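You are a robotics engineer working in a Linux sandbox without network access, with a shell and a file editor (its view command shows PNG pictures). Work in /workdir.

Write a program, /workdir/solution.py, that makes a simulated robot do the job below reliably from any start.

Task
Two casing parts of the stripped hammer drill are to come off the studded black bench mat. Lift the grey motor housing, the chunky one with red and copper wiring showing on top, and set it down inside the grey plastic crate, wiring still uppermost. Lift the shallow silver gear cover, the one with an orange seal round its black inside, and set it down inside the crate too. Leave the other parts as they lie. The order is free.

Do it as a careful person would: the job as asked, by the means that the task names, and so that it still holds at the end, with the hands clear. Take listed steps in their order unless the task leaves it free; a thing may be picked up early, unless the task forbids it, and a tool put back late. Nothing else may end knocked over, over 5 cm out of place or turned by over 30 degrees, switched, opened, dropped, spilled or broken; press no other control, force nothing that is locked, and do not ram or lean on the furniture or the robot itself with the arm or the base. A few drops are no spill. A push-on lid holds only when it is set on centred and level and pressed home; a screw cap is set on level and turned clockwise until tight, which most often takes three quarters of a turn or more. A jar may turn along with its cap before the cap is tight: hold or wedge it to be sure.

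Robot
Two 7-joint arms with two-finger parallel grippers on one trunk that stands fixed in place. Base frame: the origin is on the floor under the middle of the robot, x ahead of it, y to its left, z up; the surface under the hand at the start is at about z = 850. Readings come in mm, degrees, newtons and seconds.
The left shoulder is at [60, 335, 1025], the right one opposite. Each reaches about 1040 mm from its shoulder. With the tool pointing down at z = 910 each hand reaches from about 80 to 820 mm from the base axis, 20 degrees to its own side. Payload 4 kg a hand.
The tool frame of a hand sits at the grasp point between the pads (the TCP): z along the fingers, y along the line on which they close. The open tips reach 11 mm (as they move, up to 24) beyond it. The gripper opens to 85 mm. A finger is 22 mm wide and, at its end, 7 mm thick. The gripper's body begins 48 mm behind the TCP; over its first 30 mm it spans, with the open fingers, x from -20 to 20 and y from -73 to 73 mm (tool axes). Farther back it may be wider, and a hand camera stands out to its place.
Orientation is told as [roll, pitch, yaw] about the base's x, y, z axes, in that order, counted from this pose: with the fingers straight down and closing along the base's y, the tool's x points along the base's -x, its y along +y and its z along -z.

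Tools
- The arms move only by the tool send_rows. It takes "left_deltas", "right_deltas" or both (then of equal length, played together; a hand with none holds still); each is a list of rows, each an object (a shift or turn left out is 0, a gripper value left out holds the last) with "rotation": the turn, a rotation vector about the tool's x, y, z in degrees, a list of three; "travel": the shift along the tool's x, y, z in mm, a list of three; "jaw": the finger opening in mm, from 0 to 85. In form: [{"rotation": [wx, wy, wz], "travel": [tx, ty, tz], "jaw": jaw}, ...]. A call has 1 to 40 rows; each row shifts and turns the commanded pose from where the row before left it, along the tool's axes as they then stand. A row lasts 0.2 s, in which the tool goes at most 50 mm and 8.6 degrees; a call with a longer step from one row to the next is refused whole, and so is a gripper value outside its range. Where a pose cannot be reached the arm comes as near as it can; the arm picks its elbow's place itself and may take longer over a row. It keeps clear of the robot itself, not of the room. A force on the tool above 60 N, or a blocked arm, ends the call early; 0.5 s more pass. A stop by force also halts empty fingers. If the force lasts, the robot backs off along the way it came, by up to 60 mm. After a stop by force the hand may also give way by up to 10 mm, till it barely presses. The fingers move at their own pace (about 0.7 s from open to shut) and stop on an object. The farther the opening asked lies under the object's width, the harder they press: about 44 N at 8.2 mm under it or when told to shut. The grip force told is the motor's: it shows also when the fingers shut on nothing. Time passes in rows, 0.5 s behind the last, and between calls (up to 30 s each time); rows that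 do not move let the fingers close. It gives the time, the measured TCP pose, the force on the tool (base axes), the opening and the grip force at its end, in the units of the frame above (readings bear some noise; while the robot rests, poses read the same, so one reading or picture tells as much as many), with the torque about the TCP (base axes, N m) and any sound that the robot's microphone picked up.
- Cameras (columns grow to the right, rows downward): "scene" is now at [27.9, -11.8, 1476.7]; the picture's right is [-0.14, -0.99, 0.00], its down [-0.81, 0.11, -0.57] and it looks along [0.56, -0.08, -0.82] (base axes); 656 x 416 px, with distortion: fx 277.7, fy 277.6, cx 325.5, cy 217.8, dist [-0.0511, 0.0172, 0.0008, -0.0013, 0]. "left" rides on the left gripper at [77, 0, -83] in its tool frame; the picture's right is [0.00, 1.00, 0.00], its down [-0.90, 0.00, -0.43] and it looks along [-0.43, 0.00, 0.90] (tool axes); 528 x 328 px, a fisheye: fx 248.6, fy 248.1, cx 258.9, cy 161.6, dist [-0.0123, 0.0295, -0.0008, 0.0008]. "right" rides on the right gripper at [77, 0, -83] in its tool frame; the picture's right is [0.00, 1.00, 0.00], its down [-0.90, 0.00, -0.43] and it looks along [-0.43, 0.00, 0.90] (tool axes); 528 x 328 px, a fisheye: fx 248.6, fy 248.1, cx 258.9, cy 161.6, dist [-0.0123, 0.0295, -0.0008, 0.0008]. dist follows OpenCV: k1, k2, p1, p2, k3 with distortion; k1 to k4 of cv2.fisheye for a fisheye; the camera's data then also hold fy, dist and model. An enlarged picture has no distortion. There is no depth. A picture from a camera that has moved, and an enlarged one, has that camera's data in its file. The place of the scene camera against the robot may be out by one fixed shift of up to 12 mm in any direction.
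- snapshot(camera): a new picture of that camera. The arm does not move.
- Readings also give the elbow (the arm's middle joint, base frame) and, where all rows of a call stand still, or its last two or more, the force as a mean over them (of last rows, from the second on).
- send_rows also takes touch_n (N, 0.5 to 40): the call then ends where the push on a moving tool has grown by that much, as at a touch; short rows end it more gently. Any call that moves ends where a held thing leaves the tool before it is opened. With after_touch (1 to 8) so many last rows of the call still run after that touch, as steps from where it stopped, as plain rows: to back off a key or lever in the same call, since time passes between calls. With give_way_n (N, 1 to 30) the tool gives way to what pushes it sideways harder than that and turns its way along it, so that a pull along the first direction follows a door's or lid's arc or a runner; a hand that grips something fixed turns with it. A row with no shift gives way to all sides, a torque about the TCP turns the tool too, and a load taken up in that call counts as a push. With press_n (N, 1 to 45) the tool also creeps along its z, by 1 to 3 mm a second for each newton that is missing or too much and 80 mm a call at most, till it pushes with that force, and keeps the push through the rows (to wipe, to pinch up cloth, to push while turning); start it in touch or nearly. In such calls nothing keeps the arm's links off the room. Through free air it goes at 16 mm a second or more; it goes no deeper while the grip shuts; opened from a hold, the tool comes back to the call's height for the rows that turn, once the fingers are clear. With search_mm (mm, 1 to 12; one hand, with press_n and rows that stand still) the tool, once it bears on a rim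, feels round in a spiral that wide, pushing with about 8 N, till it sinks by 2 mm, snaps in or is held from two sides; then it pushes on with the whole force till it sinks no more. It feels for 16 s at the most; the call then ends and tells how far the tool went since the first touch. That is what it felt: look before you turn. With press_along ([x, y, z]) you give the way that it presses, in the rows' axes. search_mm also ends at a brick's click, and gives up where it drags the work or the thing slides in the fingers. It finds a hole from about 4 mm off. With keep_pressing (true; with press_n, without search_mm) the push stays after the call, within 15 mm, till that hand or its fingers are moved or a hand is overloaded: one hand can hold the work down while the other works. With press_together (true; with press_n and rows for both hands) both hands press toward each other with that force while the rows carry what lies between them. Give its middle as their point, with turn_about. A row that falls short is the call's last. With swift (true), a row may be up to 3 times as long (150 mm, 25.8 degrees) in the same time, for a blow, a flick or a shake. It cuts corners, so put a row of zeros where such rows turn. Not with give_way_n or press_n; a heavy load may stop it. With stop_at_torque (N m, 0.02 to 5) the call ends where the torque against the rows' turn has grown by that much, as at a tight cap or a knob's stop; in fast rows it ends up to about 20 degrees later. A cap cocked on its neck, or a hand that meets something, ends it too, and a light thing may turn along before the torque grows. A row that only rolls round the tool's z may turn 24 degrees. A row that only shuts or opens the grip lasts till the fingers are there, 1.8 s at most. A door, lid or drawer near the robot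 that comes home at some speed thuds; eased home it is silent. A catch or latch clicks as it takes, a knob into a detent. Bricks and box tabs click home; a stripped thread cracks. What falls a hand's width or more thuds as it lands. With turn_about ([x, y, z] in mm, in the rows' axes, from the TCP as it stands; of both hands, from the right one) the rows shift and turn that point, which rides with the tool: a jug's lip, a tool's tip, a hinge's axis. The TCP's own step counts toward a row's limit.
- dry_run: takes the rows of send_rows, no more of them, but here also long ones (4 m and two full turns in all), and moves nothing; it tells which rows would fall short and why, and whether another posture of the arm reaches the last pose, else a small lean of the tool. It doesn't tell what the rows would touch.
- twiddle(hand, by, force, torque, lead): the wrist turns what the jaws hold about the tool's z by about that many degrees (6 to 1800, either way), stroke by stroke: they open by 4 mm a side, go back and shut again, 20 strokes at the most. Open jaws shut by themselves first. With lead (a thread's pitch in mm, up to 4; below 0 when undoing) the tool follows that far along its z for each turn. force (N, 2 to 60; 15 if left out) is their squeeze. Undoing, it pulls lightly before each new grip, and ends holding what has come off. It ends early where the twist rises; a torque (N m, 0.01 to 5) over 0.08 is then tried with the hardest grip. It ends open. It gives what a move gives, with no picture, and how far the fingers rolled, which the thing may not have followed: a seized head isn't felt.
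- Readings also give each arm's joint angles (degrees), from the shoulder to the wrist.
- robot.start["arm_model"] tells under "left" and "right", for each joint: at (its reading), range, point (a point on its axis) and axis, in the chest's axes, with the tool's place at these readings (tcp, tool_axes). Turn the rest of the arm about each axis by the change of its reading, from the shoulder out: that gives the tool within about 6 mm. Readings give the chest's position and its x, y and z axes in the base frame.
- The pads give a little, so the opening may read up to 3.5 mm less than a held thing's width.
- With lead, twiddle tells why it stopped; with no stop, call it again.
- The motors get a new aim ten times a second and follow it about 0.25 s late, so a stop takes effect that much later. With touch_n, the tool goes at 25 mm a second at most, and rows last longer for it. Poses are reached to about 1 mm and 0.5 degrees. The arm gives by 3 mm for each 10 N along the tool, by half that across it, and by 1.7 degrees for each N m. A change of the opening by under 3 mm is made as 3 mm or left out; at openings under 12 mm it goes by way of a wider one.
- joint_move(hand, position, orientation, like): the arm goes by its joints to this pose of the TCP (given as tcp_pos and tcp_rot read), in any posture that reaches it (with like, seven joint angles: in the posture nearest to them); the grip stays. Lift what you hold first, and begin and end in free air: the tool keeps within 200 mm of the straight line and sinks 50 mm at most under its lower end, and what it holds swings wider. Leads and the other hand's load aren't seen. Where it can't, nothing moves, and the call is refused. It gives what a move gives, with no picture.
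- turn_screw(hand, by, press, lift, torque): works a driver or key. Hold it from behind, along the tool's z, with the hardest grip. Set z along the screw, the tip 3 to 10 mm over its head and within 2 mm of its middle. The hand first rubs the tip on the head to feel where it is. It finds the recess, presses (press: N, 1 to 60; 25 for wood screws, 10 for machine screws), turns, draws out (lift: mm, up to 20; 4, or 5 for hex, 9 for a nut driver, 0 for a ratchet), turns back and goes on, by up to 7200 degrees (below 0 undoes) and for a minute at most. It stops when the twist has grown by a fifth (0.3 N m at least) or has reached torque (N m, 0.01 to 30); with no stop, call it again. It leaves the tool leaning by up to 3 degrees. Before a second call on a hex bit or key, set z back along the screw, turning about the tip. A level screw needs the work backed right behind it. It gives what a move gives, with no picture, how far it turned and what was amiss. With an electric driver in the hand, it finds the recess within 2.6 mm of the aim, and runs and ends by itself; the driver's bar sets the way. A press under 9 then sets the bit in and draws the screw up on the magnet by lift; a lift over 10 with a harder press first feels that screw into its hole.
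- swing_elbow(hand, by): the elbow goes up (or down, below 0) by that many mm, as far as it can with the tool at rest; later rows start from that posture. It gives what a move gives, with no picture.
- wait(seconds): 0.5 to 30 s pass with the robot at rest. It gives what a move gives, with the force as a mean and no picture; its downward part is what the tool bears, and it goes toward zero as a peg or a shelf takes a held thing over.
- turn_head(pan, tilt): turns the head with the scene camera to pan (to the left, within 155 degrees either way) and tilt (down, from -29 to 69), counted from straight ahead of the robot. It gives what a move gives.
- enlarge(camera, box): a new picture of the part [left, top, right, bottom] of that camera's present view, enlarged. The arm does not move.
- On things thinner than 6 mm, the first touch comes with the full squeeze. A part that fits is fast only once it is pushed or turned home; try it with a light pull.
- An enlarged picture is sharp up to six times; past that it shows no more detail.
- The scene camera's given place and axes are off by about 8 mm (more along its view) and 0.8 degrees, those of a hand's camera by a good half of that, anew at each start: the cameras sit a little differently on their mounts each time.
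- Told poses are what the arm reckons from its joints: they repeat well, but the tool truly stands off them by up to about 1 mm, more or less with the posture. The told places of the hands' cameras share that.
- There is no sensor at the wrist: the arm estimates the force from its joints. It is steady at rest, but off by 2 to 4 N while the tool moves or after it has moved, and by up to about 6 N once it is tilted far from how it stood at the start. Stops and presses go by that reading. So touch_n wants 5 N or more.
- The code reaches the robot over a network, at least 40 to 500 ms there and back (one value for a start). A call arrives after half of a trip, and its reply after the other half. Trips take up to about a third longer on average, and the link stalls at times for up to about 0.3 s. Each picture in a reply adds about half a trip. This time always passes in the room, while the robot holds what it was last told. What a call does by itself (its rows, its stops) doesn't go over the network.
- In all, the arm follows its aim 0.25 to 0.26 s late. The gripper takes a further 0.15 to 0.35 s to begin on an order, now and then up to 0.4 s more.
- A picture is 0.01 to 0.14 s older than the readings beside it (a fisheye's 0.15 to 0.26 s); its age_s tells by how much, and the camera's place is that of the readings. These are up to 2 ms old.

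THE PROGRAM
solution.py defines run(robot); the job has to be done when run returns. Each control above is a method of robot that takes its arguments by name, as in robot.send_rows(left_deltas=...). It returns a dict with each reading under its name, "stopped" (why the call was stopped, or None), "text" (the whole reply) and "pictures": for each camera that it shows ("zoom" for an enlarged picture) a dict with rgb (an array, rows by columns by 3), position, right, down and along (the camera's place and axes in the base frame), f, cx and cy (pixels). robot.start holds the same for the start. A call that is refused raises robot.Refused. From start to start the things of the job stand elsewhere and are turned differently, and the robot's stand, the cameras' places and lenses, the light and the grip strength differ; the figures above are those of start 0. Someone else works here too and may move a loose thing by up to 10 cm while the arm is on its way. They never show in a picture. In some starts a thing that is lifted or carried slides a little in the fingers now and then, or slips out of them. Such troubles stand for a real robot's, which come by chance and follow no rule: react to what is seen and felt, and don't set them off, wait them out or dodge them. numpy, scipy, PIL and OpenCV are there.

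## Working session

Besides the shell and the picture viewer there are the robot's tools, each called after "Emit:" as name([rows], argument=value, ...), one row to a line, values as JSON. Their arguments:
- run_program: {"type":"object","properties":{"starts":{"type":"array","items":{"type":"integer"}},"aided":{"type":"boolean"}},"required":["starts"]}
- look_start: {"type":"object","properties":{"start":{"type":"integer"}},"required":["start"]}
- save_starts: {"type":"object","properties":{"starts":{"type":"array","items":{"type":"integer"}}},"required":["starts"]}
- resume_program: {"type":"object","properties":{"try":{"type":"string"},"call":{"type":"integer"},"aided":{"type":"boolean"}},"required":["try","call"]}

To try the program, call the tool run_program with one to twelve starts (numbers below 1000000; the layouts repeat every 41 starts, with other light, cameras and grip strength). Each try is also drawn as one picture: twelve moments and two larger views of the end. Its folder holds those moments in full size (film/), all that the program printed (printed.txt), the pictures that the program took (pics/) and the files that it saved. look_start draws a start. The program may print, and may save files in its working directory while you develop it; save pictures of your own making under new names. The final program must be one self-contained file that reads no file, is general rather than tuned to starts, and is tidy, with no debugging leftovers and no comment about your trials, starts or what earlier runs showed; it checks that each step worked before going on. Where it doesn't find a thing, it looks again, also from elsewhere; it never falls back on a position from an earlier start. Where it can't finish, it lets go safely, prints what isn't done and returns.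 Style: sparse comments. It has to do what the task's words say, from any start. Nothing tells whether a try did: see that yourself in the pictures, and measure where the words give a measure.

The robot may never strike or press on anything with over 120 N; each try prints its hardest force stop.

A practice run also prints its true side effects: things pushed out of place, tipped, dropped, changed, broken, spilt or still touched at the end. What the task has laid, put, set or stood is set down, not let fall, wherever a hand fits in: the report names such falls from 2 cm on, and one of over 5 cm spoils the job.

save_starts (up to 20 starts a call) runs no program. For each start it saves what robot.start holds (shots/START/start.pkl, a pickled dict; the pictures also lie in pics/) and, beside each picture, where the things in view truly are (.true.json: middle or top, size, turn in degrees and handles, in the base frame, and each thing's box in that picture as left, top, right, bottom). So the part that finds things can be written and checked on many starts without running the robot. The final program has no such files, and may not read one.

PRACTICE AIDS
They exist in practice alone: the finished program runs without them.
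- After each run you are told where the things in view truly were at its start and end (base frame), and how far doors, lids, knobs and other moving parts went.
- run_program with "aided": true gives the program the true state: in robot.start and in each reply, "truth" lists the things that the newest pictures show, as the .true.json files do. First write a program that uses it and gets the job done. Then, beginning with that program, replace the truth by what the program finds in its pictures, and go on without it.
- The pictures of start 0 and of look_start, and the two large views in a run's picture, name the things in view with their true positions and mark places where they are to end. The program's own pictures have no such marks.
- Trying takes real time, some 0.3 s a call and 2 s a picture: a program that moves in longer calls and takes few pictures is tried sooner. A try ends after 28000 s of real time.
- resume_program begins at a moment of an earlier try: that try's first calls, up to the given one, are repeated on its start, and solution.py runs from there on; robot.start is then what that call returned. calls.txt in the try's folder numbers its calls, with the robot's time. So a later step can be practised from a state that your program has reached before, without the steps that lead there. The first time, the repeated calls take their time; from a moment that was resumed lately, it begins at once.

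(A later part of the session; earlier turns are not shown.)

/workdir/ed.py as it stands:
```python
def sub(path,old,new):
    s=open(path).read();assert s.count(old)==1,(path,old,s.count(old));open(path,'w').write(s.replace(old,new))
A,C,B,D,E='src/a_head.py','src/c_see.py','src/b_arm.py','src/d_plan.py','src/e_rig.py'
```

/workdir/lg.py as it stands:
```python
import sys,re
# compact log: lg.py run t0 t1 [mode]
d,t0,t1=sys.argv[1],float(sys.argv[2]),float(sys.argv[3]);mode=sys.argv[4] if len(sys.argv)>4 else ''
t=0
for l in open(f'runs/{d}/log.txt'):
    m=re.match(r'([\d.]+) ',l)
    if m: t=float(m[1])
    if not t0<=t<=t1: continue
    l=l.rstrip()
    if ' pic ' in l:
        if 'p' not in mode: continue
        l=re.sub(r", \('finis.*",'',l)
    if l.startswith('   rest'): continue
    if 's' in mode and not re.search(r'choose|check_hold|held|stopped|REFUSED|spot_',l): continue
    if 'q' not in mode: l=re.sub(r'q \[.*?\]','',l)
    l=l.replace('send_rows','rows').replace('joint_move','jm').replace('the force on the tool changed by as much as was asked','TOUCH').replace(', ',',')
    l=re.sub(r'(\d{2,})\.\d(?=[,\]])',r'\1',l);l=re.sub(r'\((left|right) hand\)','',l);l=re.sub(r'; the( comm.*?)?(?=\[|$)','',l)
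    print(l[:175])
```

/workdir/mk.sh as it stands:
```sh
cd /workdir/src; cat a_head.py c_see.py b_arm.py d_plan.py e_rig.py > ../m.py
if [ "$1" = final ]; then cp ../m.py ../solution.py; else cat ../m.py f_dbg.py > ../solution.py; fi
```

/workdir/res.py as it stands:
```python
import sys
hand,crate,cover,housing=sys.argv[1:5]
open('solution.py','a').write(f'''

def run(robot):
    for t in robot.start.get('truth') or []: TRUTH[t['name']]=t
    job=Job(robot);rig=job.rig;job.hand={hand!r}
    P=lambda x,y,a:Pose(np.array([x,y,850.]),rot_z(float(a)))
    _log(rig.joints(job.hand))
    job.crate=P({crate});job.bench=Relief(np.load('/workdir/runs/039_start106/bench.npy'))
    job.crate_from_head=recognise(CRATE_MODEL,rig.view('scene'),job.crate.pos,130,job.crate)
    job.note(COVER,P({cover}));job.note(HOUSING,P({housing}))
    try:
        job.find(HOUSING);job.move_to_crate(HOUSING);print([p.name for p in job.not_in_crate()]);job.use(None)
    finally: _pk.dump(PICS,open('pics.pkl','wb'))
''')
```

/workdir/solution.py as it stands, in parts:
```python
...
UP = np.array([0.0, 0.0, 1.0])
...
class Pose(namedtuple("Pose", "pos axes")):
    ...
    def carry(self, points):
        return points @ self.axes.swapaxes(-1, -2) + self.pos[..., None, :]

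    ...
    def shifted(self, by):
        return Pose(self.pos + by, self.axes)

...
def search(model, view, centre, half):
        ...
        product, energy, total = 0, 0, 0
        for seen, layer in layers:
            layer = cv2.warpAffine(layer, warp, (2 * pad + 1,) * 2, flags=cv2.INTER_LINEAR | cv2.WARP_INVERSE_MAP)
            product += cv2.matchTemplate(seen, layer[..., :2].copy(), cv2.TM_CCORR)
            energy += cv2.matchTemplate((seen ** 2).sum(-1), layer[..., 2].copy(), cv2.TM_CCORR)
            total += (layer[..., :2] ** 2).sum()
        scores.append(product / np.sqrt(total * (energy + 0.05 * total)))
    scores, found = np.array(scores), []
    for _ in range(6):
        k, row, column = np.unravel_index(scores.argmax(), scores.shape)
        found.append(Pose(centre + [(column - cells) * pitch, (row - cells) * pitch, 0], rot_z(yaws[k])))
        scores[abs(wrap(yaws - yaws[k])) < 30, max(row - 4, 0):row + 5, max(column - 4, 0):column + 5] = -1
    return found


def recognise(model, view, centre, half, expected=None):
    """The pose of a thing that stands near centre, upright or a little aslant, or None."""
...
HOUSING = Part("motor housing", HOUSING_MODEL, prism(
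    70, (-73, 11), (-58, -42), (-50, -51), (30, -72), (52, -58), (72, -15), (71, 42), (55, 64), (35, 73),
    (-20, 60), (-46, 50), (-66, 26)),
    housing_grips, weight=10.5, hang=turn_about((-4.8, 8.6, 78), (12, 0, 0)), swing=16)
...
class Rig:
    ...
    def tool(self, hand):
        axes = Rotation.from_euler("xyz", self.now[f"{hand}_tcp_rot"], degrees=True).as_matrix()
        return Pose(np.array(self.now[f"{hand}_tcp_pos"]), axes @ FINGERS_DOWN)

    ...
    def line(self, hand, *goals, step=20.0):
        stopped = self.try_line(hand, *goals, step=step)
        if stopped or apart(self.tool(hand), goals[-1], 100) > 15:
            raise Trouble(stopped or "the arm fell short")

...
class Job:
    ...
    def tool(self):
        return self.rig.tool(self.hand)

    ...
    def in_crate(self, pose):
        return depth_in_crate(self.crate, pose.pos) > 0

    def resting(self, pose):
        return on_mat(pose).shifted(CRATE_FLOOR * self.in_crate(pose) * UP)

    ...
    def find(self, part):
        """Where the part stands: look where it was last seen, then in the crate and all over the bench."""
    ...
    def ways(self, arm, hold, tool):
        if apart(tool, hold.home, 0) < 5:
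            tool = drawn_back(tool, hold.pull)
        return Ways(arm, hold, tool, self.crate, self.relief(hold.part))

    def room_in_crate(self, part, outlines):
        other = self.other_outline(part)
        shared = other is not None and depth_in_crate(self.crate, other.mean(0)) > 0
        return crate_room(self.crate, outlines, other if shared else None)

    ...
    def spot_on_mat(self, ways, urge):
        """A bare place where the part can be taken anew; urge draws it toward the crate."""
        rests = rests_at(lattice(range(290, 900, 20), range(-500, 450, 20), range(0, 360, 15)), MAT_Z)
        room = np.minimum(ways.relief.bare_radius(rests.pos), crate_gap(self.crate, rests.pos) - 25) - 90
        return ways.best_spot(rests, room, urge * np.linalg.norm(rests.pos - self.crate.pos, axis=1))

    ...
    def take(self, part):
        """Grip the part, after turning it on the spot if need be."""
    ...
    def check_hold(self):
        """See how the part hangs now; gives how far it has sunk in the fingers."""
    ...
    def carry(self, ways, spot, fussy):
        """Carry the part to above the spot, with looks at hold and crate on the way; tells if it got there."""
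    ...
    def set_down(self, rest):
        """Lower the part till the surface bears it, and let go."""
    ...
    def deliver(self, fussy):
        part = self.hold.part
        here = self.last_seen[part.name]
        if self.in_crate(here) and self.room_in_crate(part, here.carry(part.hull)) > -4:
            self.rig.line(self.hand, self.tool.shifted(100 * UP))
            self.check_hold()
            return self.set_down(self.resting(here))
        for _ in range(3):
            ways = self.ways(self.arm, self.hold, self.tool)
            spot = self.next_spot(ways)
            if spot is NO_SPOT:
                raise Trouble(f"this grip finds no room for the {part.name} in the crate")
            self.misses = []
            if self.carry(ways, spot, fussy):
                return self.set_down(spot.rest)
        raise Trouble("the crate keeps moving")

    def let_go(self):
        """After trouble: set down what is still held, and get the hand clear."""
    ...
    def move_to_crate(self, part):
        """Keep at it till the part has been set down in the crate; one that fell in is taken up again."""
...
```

```bash
cd /workdir && cat > e43.py <<'E'
from ed import *
sub(E,'''        here = self.last_seen[part.name]
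        if self.in_crate(here) and self.room_in_crate(part, here.carry(part.hull)) > -4:
            self.rig.line(self.hand, self.tool.shifted(100 * UP))
            self.check_hold()
            return self.set_down(self.resting(here))
''','')
E
python e43.py; sed -i "s/job.crate_from_head=recognise(CRATE_MODEL,rig.view('scene'),job.crate.pos,130,job.crate)/job.crate_from_head=refine(CRATE_MODEL,rig.view('scene'),job.crate,LEVEL)[1]/" res.py; sh mk.sh; python res.py right 459,-384,12 543,-363,-67 416,-421,-149; sed -i "s/^    _log(rig.joints(job.hand))/    rig.camera_offsets['right']=np.array([4.3,-3.4,5.2])/" solution.py
```

```text
(no output)
```

Emit:
resume_program(try="040_start91", call=248, aided=true)

```text
start 91: the program ran to its end; ended at 574 s after 28 calls; force stops 0; side effects: motor housing was dropped, not set down; motor housing was let fall 18 cm into its place; picture: runs/046_start91/film.png
truly, at the start (base frame, mm): motor housing middle [872.0, 186.0, 894.0], turned -90.0 degrees; parts crate top [459.0, -384.0, 862.0], turned 12.0 degrees; gear cover middle [914.0, -141.0, 865.0], turned -165.0 degrees; finished-work crate middle [459.0, -384.0, 935.0], turned 12.0 degrees; hammer cord middle [630.0, 426.0, 862.0]; small digital scale tare button middle [439.0, 635.0, 759.0], slid to -0.0 (shut 0.0, open 2.0); face gear middle [455.0, -660.0, 857.0], turned -90.0 degrees; hammer plug middle [587.0, 265.0, 866.0], turned -60.0 degrees; press ram middle [740.0, -620.0, 1042.0], slid to 0.0 (shut 0.0, open 32.0)
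truly, at the end (base frame, mm): motor housing middle [388.0, -410.0, 906.0], turned -175.0 degrees; parts crate top [459.0, -384.0, 862.0], turned 12.0 degrees; gear cover middle [543.0, -363.0, 877.0], turned -67.0 degrees; scorched armature middle [370.0, -850.0, 871.0], turned -90.0 degrees; grease brush middle [295.0, -870.0, 858.0], turned -90.0 degrees; new armature middle [445.0, -850.0, 871.0], turned -90.0 degrees; face gear middle [455.0, -660.0, 857.0], turned -90.0 degrees
truly, parts that move: small digital scale tare button slides from 0 (shut) to 2 (open) mm: -0 at the start, -0 to -0 on the way, -0 at the end; press ram slides from 0 (shut) to 32 (open) mm: 0 at the start, 0 to 0 on the way, 0 at the end; ball bearing started in its seat slides from 0 (shut) to 6 (open) mm: 0 at the start, 0 to 0 on the way, 0 at the end; press lever turns from 0 (shut) to 140 (open) degrees: -0 at the start, -0 to -0 on the way, -0 at the end
[]
```

```bash
cd /workdir && python lg.py 046_start91 0 820 p | grep -v 'spot_\|saw' | cut -c1-170
```

```text
523.3 pic 0 scene [('motor',[416,-421,906],-148,0),('gear ',[543,-363,877],-67,0)
523.3 pic 1 right [('motor',[416,-421,906],-148,0),('gear ',[543,-363,877],-67,0)
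   next_spot ([373,-412,862],-138,'m',6.4,'risk',3.5)
   next_spot ([395,-418,862],-178,'m',30,'risk',8.1)
   choose_pick ('right',84,'skew',0,'tilt',10,'sw',0.0,'pull',16,6.0)
528.9 jm right [417,-413,1064] [0.1,9.7,115] F [1.1,0.7,1.3] w 60.8 0.1 
529.6 rows right [417,-413,1065] [0.0,9.8,115] F [1.0,0.7,1.2] w 60.8 0.0 
529.6 pic 2 right [('motor',[416,-421,906],-148,0),('gear ',[543,-363,877],-67,0)
532.1 rows right [421,-427,981] [-0.2,10,116] F [0.1,0.0,0.7] w 60.8 0.0 
532.1 pic 3 right [('motor',[416,-421,906],-148,0),('gear ',[543,-363,877],-67,0)
   held 0.58 [411,-418,860] tilt 0.7
533.8 rows right [421,-427,976] [0.1,10,116] F [1.5,0.2,1.6] w 60.5 0.0 
537.3 rows right [422,-426,954] [0.0,10,116] F [-0.4,-1.5,2.4] w 60.8 0.2  stopped in row 15 : TOUCH
538.0 rows right [421,-427,954] [-0.1,9.7,116] F [2.6,-1.8,4.2] w 60.8 0.8 
539.7 rows right [420,-426,955] [-0.3,9.8,116] F [-0.1,0.4,5.1] w 52.8 39.7 
539.7 pic 4 right [('motor',[414,-422,906],-149,0),('gear ',[543,-363,877],-67,0)
   held 0.58 [409,-419,861] tilt 0.9
   next_spot ([383,-410,862],-168,'m',29,'risk',6.4)
542.9 rows right [412,-412,987] [0.2,9.7,116] F [-0.1,-0.5,-11] w 52.8 39.6 
544.4 rows right [413,-411,1156] [-0.3,9.8,116] F [0.9,0.4,-11] w 52.8 39.5 
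544.4 pic 5 right [('motor',[410,-414,1105],-149,14),('gear ',[543,-363,877],-67,0)
   held 0.47 [410,-421,1062] tilt 13.2
   check_hold 0.3
544.4 pic 6 scene [('motor',[410,-414,1105],-149,14),('gear ',[543,-363,877],-67,0)
   crate_has_moved False
549.7 rows right [391,-420,1158] [-0.2,9.8,96] F [1.7,-0.4,-11] w 52.8 39.0 
549.7 pic 7 right [('motor',[388,-421,1106],-169,14),('gear ',[543,-363,877],-67,0)
   held 0.45 [385,-428,1063] tilt 13.0
   check_hold 0.8
549.7 pic 8 scene [('motor',[387,-421,1106],-169,14),('gear ',[543,-363,877],-67,0)
   crate_has_moved False
555.9 rows right [391,-419,1002] [-0.2,9.7,96] F [-0.2,0.9,-10] w 52.4 37.8 
559.0 rows right [392,-419,967] [0.1,9.9,96] F [0.9,0.4,-8.1] w 51.2 33.4  stopped in row 12 : TOUCH
560.1 rows right [392,-420,967] [-0.4,10,95] F [1.1,0.6,0.5] w 60.8 0.0 
562.0 rows right [390,-419,1069] [-0.5,10,95] F [-0.2,-0.4,-0.7] w 60.8 0.0 
562.0 pic 9 right [('motor',[388,-410,906],-175,0),('gear ',[543,-363,877],-67,0)
567.2 jm right [479,-387,1220] [0.0,20,172] F [-0.6,0.2,-0.3] w 60.8 0.0 
567.2 pic 10 right [('motor',[388,-410,906],-175,0),('gear ',[543,-363,877],-67,0)
569.9 jm right [495,-213,1225] [0.0,15,-164] F [1.3,-0.9,1.1] w 60.8 0.0 
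574.0 jm right [285,-753,1215] [0.0,15,118] F [1.4,1.0,0.9] w 60.8 0.0 
```

```bash
cd /workdir && sh mk.sh; python res.py right 459,-384,12 543,-363,-67 416,-421,-149; sed -i "s/^    _log(rig.joints(job.hand))/    rig.camera_offsets['right']=np.array([4.3,-3.4,5.2])/" solution.py; python - <<'E'
s=open('/workdir/solution.py').read()
s=s.replace("job.find(HOUSING);job.move_to_crate(HOUSING)","""job.find(HOUSING)
        job.take(HOUSING);w=job.ways(job.arm,job.hold,job.tool);sp=job.spot_on_mat(w,0.1)
        try: job.carry(w,sp,False);job.set_down(sp.rest)
        except Trouble as e: print(e);job.let_go()
        job.find(HOUSING);job.move_to_crate(HOUSING)""")
open('/workdir/solution.py','w').write(s)
E
```

```text
(no output)
```

Emit:
resume_program(try="040_start91", call=248, aided=true)

```text
start 91: the program ran to its end; ended at 599 s after 42 calls; force stops 0; side effects: motor housing was dropped, not set down; motor housing was let fall 18 cm into its place; picture: runs/047_start91/film.png
truly, at the start (base frame, mm): motor housing middle [872.0, 186.0, 894.0], turned -90.0 degrees; parts crate top [459.0, -384.0, 862.0], turned 12.0 degrees; gear cover middle [914.0, -141.0, 865.0], turned -165.0 degrees; finished-work crate middle [459.0, -384.0, 935.0], turned 12.0 degrees; hammer cord middle [630.0, 426.0, 862.0]; small digital scale tare button middle [439.0, 635.0, 759.0], slid to -0.0 (shut 0.0, open 2.0); face gear middle [455.0, -660.0, 857.0], turned -90.0 degrees; hammer plug middle [587.0, 265.0, 866.0], turned -60.0 degrees; press ram middle [740.0, -620.0, 1042.0], slid to 0.0 (shut 0.0, open 32.0)
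truly, at the end (base frame, mm): motor housing middle [386.0, -412.0, 906.0], turned -171.0 degrees; parts crate top [459.0, -384.0, 862.0], turned 12.0 degrees; gear cover middle [543.0, -363.0, 877.0], turned -67.0 degrees; scorched armature middle [370.0, -850.0, 871.0], turned -90.0 degrees; grease brush middle [295.0, -870.0, 858.0], turned -90.0 degrees; new armature middle [445.0, -850.0, 871.0], turned -90.0 degrees; face gear middle [455.0, -660.0, 857.0], turned -90.0 degrees
truly, parts that move: small digital scale tare button slides from 0 (shut) to 2 (open) mm: -0 at the start, -0 to -0 on the way, -0 at the end; press ram slides from 0 (shut) to 32 (open) mm: 0 at the start, 0 to 0 on the way, 0 at the end; ball bearing started in its seat slides from 0 (shut) to 6 (open) mm: 0 at the start, 0 to 0 on the way, 0 at the end; press lever turns from 0 (shut) to 140 (open) degrees: -0 at the start, -0 to -0 on the way, -0 at the end
stopped in row 5 (right hand): the held thing left the tool; the commanded pose is now the measured one
[]
```

```bash
cd /workdir && python lg.py 047_start91 0 920 p | grep -v 'spot_\|saw' | cut -c1-170
```

```text
523.3 pic 0 scene [('motor',[416,-421,906],-148,0),('gear ',[543,-363,877],-67,0)
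523.3 pic 1 right [('motor',[416,-421,906],-148,0),('gear ',[543,-363,877],-67,0)
   next_spot ([373,-412,862],-138,'m',6.4,'risk',3.5)
   next_spot ([395,-418,862],-178,'m',30,'risk',8.1)
   choose_pick ('right',84,'skew',0,'tilt',10,'sw',0.0,'pull',16,6.0)
529.2 jm right [417,-413,1065] [0.0,9.9,115] F [0.0,-0.4,2.2] w 60.5 0.1 
530.0 rows right [417,-412,1065] [-0.1,9.9,115] F [0.1,-0.4,2.1] w 60.5 0.1 
530.0 pic 2 right [('motor',[416,-421,906],-148,0),('gear ',[543,-363,877],-67,0)
532.6 rows right [421,-427,981] [0.0,9.9,116] F [0.3,1.5,2.6] w 60.8 0.0 
532.6 pic 3 right [('motor',[416,-421,906],-148,0),('gear ',[543,-363,877],-67,0)
   held 0.57 [411,-419,862] tilt 0.9
534.4 rows right [421,-426,974] [0.2,10,116] F [0.2,1.4,2.2] w 60.5 0.0 
537.5 rows right [422,-427,954] [0.1,10,116] F [-0.4,-0.1,2.4] w 60.8 0.4  stopped in row 13 : TOUCH
538.5 rows right [422,-427,954] [-0.3,9.9,116] F [0.6,0.0,5.0] w 60.8 0.3 
540.7 rows right [422,-427,955] [-0.6,10,116] F [0.7,1.0,3.8] w 52.8 38.6 
540.7 pic 4 right [('motor',[415,-422,906],-148,0),('gear ',[543,-363,877],-67,0)
   held 0.57 [411,-419,861] tilt 0.8
544.4 rows right [414,-412,987] [-0.3,9.9,116] F [-0.2,0.1,-12] w 52.8 37.9 
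545.9 rows right [414,-413,1126] [-0.5,10,116] F [-0.4,-0.2,0.1] w 11.6 1.4  stopped in row 5 : the held thing left the tool
547.3 rows right [414,-413,1126] [-0.4,10,116] F [-0.1,-0.2,-0.4] w 60.1 0.1 
547.3 pic 5 right [('motor',[413,-422,906],-151,0),('gear ',[543,-363,877],-67,0)
   next_spot ([404,-416,862],-158,'m',7.7,'risk',0.0)
   next_spot ([383,-410,862],-168,'m',29,'risk',3.5)
   choose_pick ('right',84,'skew',0,'tilt',22,'sw',0.0,'pull',16,-5.6)
552.2 jm right [406,-397,1061] [-0.1,21,113] F [0.0,0.1,1.4] w 60.1 0.0 
553.0 rows right [406,-398,1061] [-0.1,21,113] F [0.1,0.2,1.3] w 60.1 0.0 
553.0 pic 6 right [('motor',[413,-422,906],-151,0),('gear ',[543,-363,877],-67,0)
555.6 rows right [419,-427,982] [0.3,22,113] F [0.2,1.4,1.7] w 60.1 0.1 
555.6 pic 7 right [('motor',[413,-422,906],-151,0),('gear ',[543,-363,877],-67,0)
556.8 rows right [419,-427,976] [0.0,21,113] F [-0.4,-0.1,0.6] w 60.1 0.0 
560.1 rows right [419,-427,955] [0.0,21,113] F [-0.5,1.0,2.4] w 60.1 0.3  stopped in row 14 : TOUCH
560.9 rows right [419,-426,955] [-0.5,22,113] F [2.1,0.1,5.4] w 60.5 0.7 
562.5 rows right [418,-426,956] [-0.7,22,113] F [-1.0,1.7,7.7] w 52.8 39.7 
562.5 pic 8 right [('motor',[413,-422,906],-151,0),('gear ',[543,-363,877],-67,0)
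   held 0.59 [409,-420,860] tilt 0.6
   next_spot ([383,-410,862],-168,'m',29,'risk',5.3)
565.8 rows right [411,-411,989] [-0.3,22,113] F [1.2,-0.3,-12] w 52.8 40.0 
567.4 rows right [411,-412,1157] [-0.3,22,113] F [0.7,0.6,-11] w 52.8 39.3 
567.4 pic 9 right [('motor',[409,-415,1105],-152,13),('gear ',[543,-363,877],-67,0)
   held 0.51 [409,-421,1061] tilt 12.5
   check_hold 1.2
567.4 pic 10 scene [('motor',[409,-414,1105],-152,13),('gear ',[543,-363,877],-67,0)
   crate_has_moved False
572.5 rows right [390,-418,1160] [-0.7,22,96] F [2.1,0.3,-11] w 52.4 38.4 
572.5 pic 11 right [('motor',[388,-420,1107],-171,14),('gear ',[543,-363,877],-67,0)
   held 0.5 [386,-427,1063] tilt 13.2
   check_hold 3.0
572.5 pic 12 scene [('motor',[388,-419,1106],-171,14),('gear ',[543,-363,877],-67,0)
   crate_has_moved False
578.7 rows right [390,-417,1005] [-0.9,22,96] F [0.4,0.6,-9.3] w 52.4 38.0 
582.4 rows right [390,-418,959] [0.1,22,97] F [0.4,1.0,-8.7] w 52.4 38.1  stopped in row 16 : TOUCH
583.7 rows right [390,-418,959] [-0.7,22,96] F [-0.1,1.8,0.0] w 60.1 0.0 
585.8 rows right [390,-418,1070] [-0.7,22,96] F [0.9,0.4,-0.2] w 60.1 0.1 
585.8 pic 13 right [('motor',[386,-412,906],-171,0),('gear ',[543,-363,877],-67,0)
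591.8 jm right [479,-387,1220] [-0.3,19,172] F [0.8,1.0,-0.8] w 60.1 0.1 
591.8 pic 14 right [('motor',[386,-412,906],-171,0),('gear ',[543,-363,877],-67,0)
594.7 jm right [494,-212,1224] [-0.1,14,-165] F [0.3,-0.9,-0.1] w 60.1 0.2 
598.9 jm right [284,-754,1215] [-0.1,15,118] F [1.4,1.2,0.9] w 60.1 0.0 
```

```bash
cd /workdir && sh mk.sh; python res.py right 459,-384,12 543,-363,-67 416,-421,-149; sed -i "s/^    _log(rig.joints(job.hand))/    rig.camera_offsets['right']=np.array([4.3,-3.4,5.2])/" solution.py; python - <<'E'
s=open('/workdir/solution.py').read()
s=s.replace("job.find(HOUSING);job.move_to_crate(HOUSING)","""
        for _ in range(6):
            if not job.in_crate(job.find(HOUSING)): break
            try:
                job.take(HOUSING);job.misses=[];w=job.ways(job.arm,job.hold,job.tool);sp=job.spot_on_mat(w,0.1)
                job.carry(w,sp,False);job.set_down(sp.rest)
            except Trouble as e: print(e);job.let_go()
        print('out',job.last_seen[HOUSING.name].pos);job.move_to_crate(HOUSING)""")
open('/workdir/solution.py','w').write(s)
E
```

```text
(no output)
```

Emit:
resume_program(try="040_start91", call=248, aided=true)

```text
start 91: the program ran to its end; ended at 677 s after 90 calls; force stops 0; side effects: motor housing was dropped, not set down; motor housing was let fall 18 cm into its place; picture: runs/048_start91/film.png
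truly, at the start (base frame, mm): motor housing middle [872.0, 186.0, 894.0], turned -90.0 degrees; parts crate top [459.0, -384.0, 862.0], turned 12.0 degrees; gear cover middle [914.0, -141.0, 865.0], turned -165.0 degrees; finished-work crate middle [459.0, -384.0, 935.0], turned 12.0 degrees; hammer cord middle [630.0, 426.0, 862.0]; small digital scale tare button middle [439.0, 635.0, 759.0], slid to -0.0 (shut 0.0, open 2.0); face gear middle [455.0, -660.0, 857.0], turned -90.0 degrees; hammer plug middle [587.0, 265.0, 866.0], turned -60.0 degrees; press ram middle [740.0, -620.0, 1042.0], slid to 0.0 (shut 0.0, open 32.0)
truly, at the end (base frame, mm): motor housing middle [380.0, -389.0, 906.0], turned 0.0 degrees; parts crate top [459.0, -384.0, 862.0], turned 12.0 degrees; gear cover middle [543.0, -363.0, 877.0], turned -67.0 degrees; scorched armature middle [370.0, -850.0, 871.0], turned -90.0 degrees; grease brush middle [295.0, -870.0, 858.0], turned -90.0 degrees; new armature middle [445.0, -850.0, 871.0], turned -90.0 degrees; face gear middle [455.0, -660.0, 857.0], turned -90.0 degrees
truly, parts that move: small digital scale tare button slides from 0 (shut) to 2 (open) mm: -0 at the start, -0 to -0 on the way, -0 at the end; press ram slides from 0 (shut) to 32 (open) mm: 0 at the start, 0 to 0 on the way, 0 at the end; ball bearing started in its seat slides from 0 (shut) to 6 (open) mm: 0 at the start, 0 to 0 on the way, 0 at the end; crank gear in the case turns from 0 (shut) to 360 (open) degrees: -0 at the start, -0 to -0 on the way, -0 at the end; hammer armature turns from 0 (shut) to 360 (open) degrees: -0 at the start, -0 to -0 on the way, -0 at the end; press lever turns from 0 (shut) to 140 (open) degrees: -0 at the start, -0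 to -0 on the way, -0 at the end
out [385.45937215 -86.24130816 850.        ]
motor housing: stopped in row 9 (right hand): the held thing left the tool; the commanded pose is now the measured one
motor housing: the motor housing has slid in the fingers
[]
```

```bash
cd /workdir; python lg.py 048_start91 0 1220 ps | grep -v 'spot_\|saw\|   held' | cut -c1-170
```

```text
   choose_pick ('right',84,'skew',0,'tilt',10,'sw',0.0,'pull',16,6.0)
537.1 rows right [423,-426,954] [-0.1,10,116] F [-0.5,-1.7,2.8] w 60.5 0.0  stopped in row 14 : TOUCH
   check_hold 0.3
   check_hold 6.6
555.7 rows right [382,-85,965] [0.3,11,-155] F [0.7,0.3,-12] w 51.6 40.1  stopped in row 12 : TOUCH
   check_hold 8.4
   choose_pick ('right',84,'skew',0,'tilt',10,'sw',0.0,'pull',16,6.0)
572.1 rows right [395,-77,942] [-0.2,10,-160] F [0.2,-0.2,2.1] w 60.5 0.2  stopped in row 14 : TOUCH
   check_hold 0.2
582.2 rows right [366,-88,1067] [-0.2,10,-99] F [-0.4,0.4,-0.6] w 1.6 1.8  stopped in row 9 : the held thing left the tool
   choose_pick ('right',84,'skew',0,'tilt',10,'sw',0.0,'pull',16,6.0)
601.4 rows right [375,-62,942] [-0.1,10,-117] F [0.6,-0.8,2.4] w 60.1 0.9  stopped in row 14 : TOUCH
   check_hold 5.1
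   check_hold 10.4
   check_hold 9.8
616.8 rows right [370,-72,967] [0.0,10,-117] F [-0.6,0.6,-12] w 51.2 32.6  stopped in row 13 : TOUCH
   check_hold 10.2
   choose_pick ('right',84,'skew',0,'tilt',10,'sw',0.0,'pull',16,6.0)
632.5 rows right [373,-61,942] [-0.1,9.9,-121] F [1.4,-0.6,1.6] w 60.1 0.0  stopped in row 14 : TOUCH
   check_hold 0.5
   check_hold -0.0
   check_hold 0.0
658.4 rows right [375,-379,956] [-0.1,10,-94] F [-0.9,0.2,-8.4] w 52.8 37.9  stopped in row 15 : TOUCH
```

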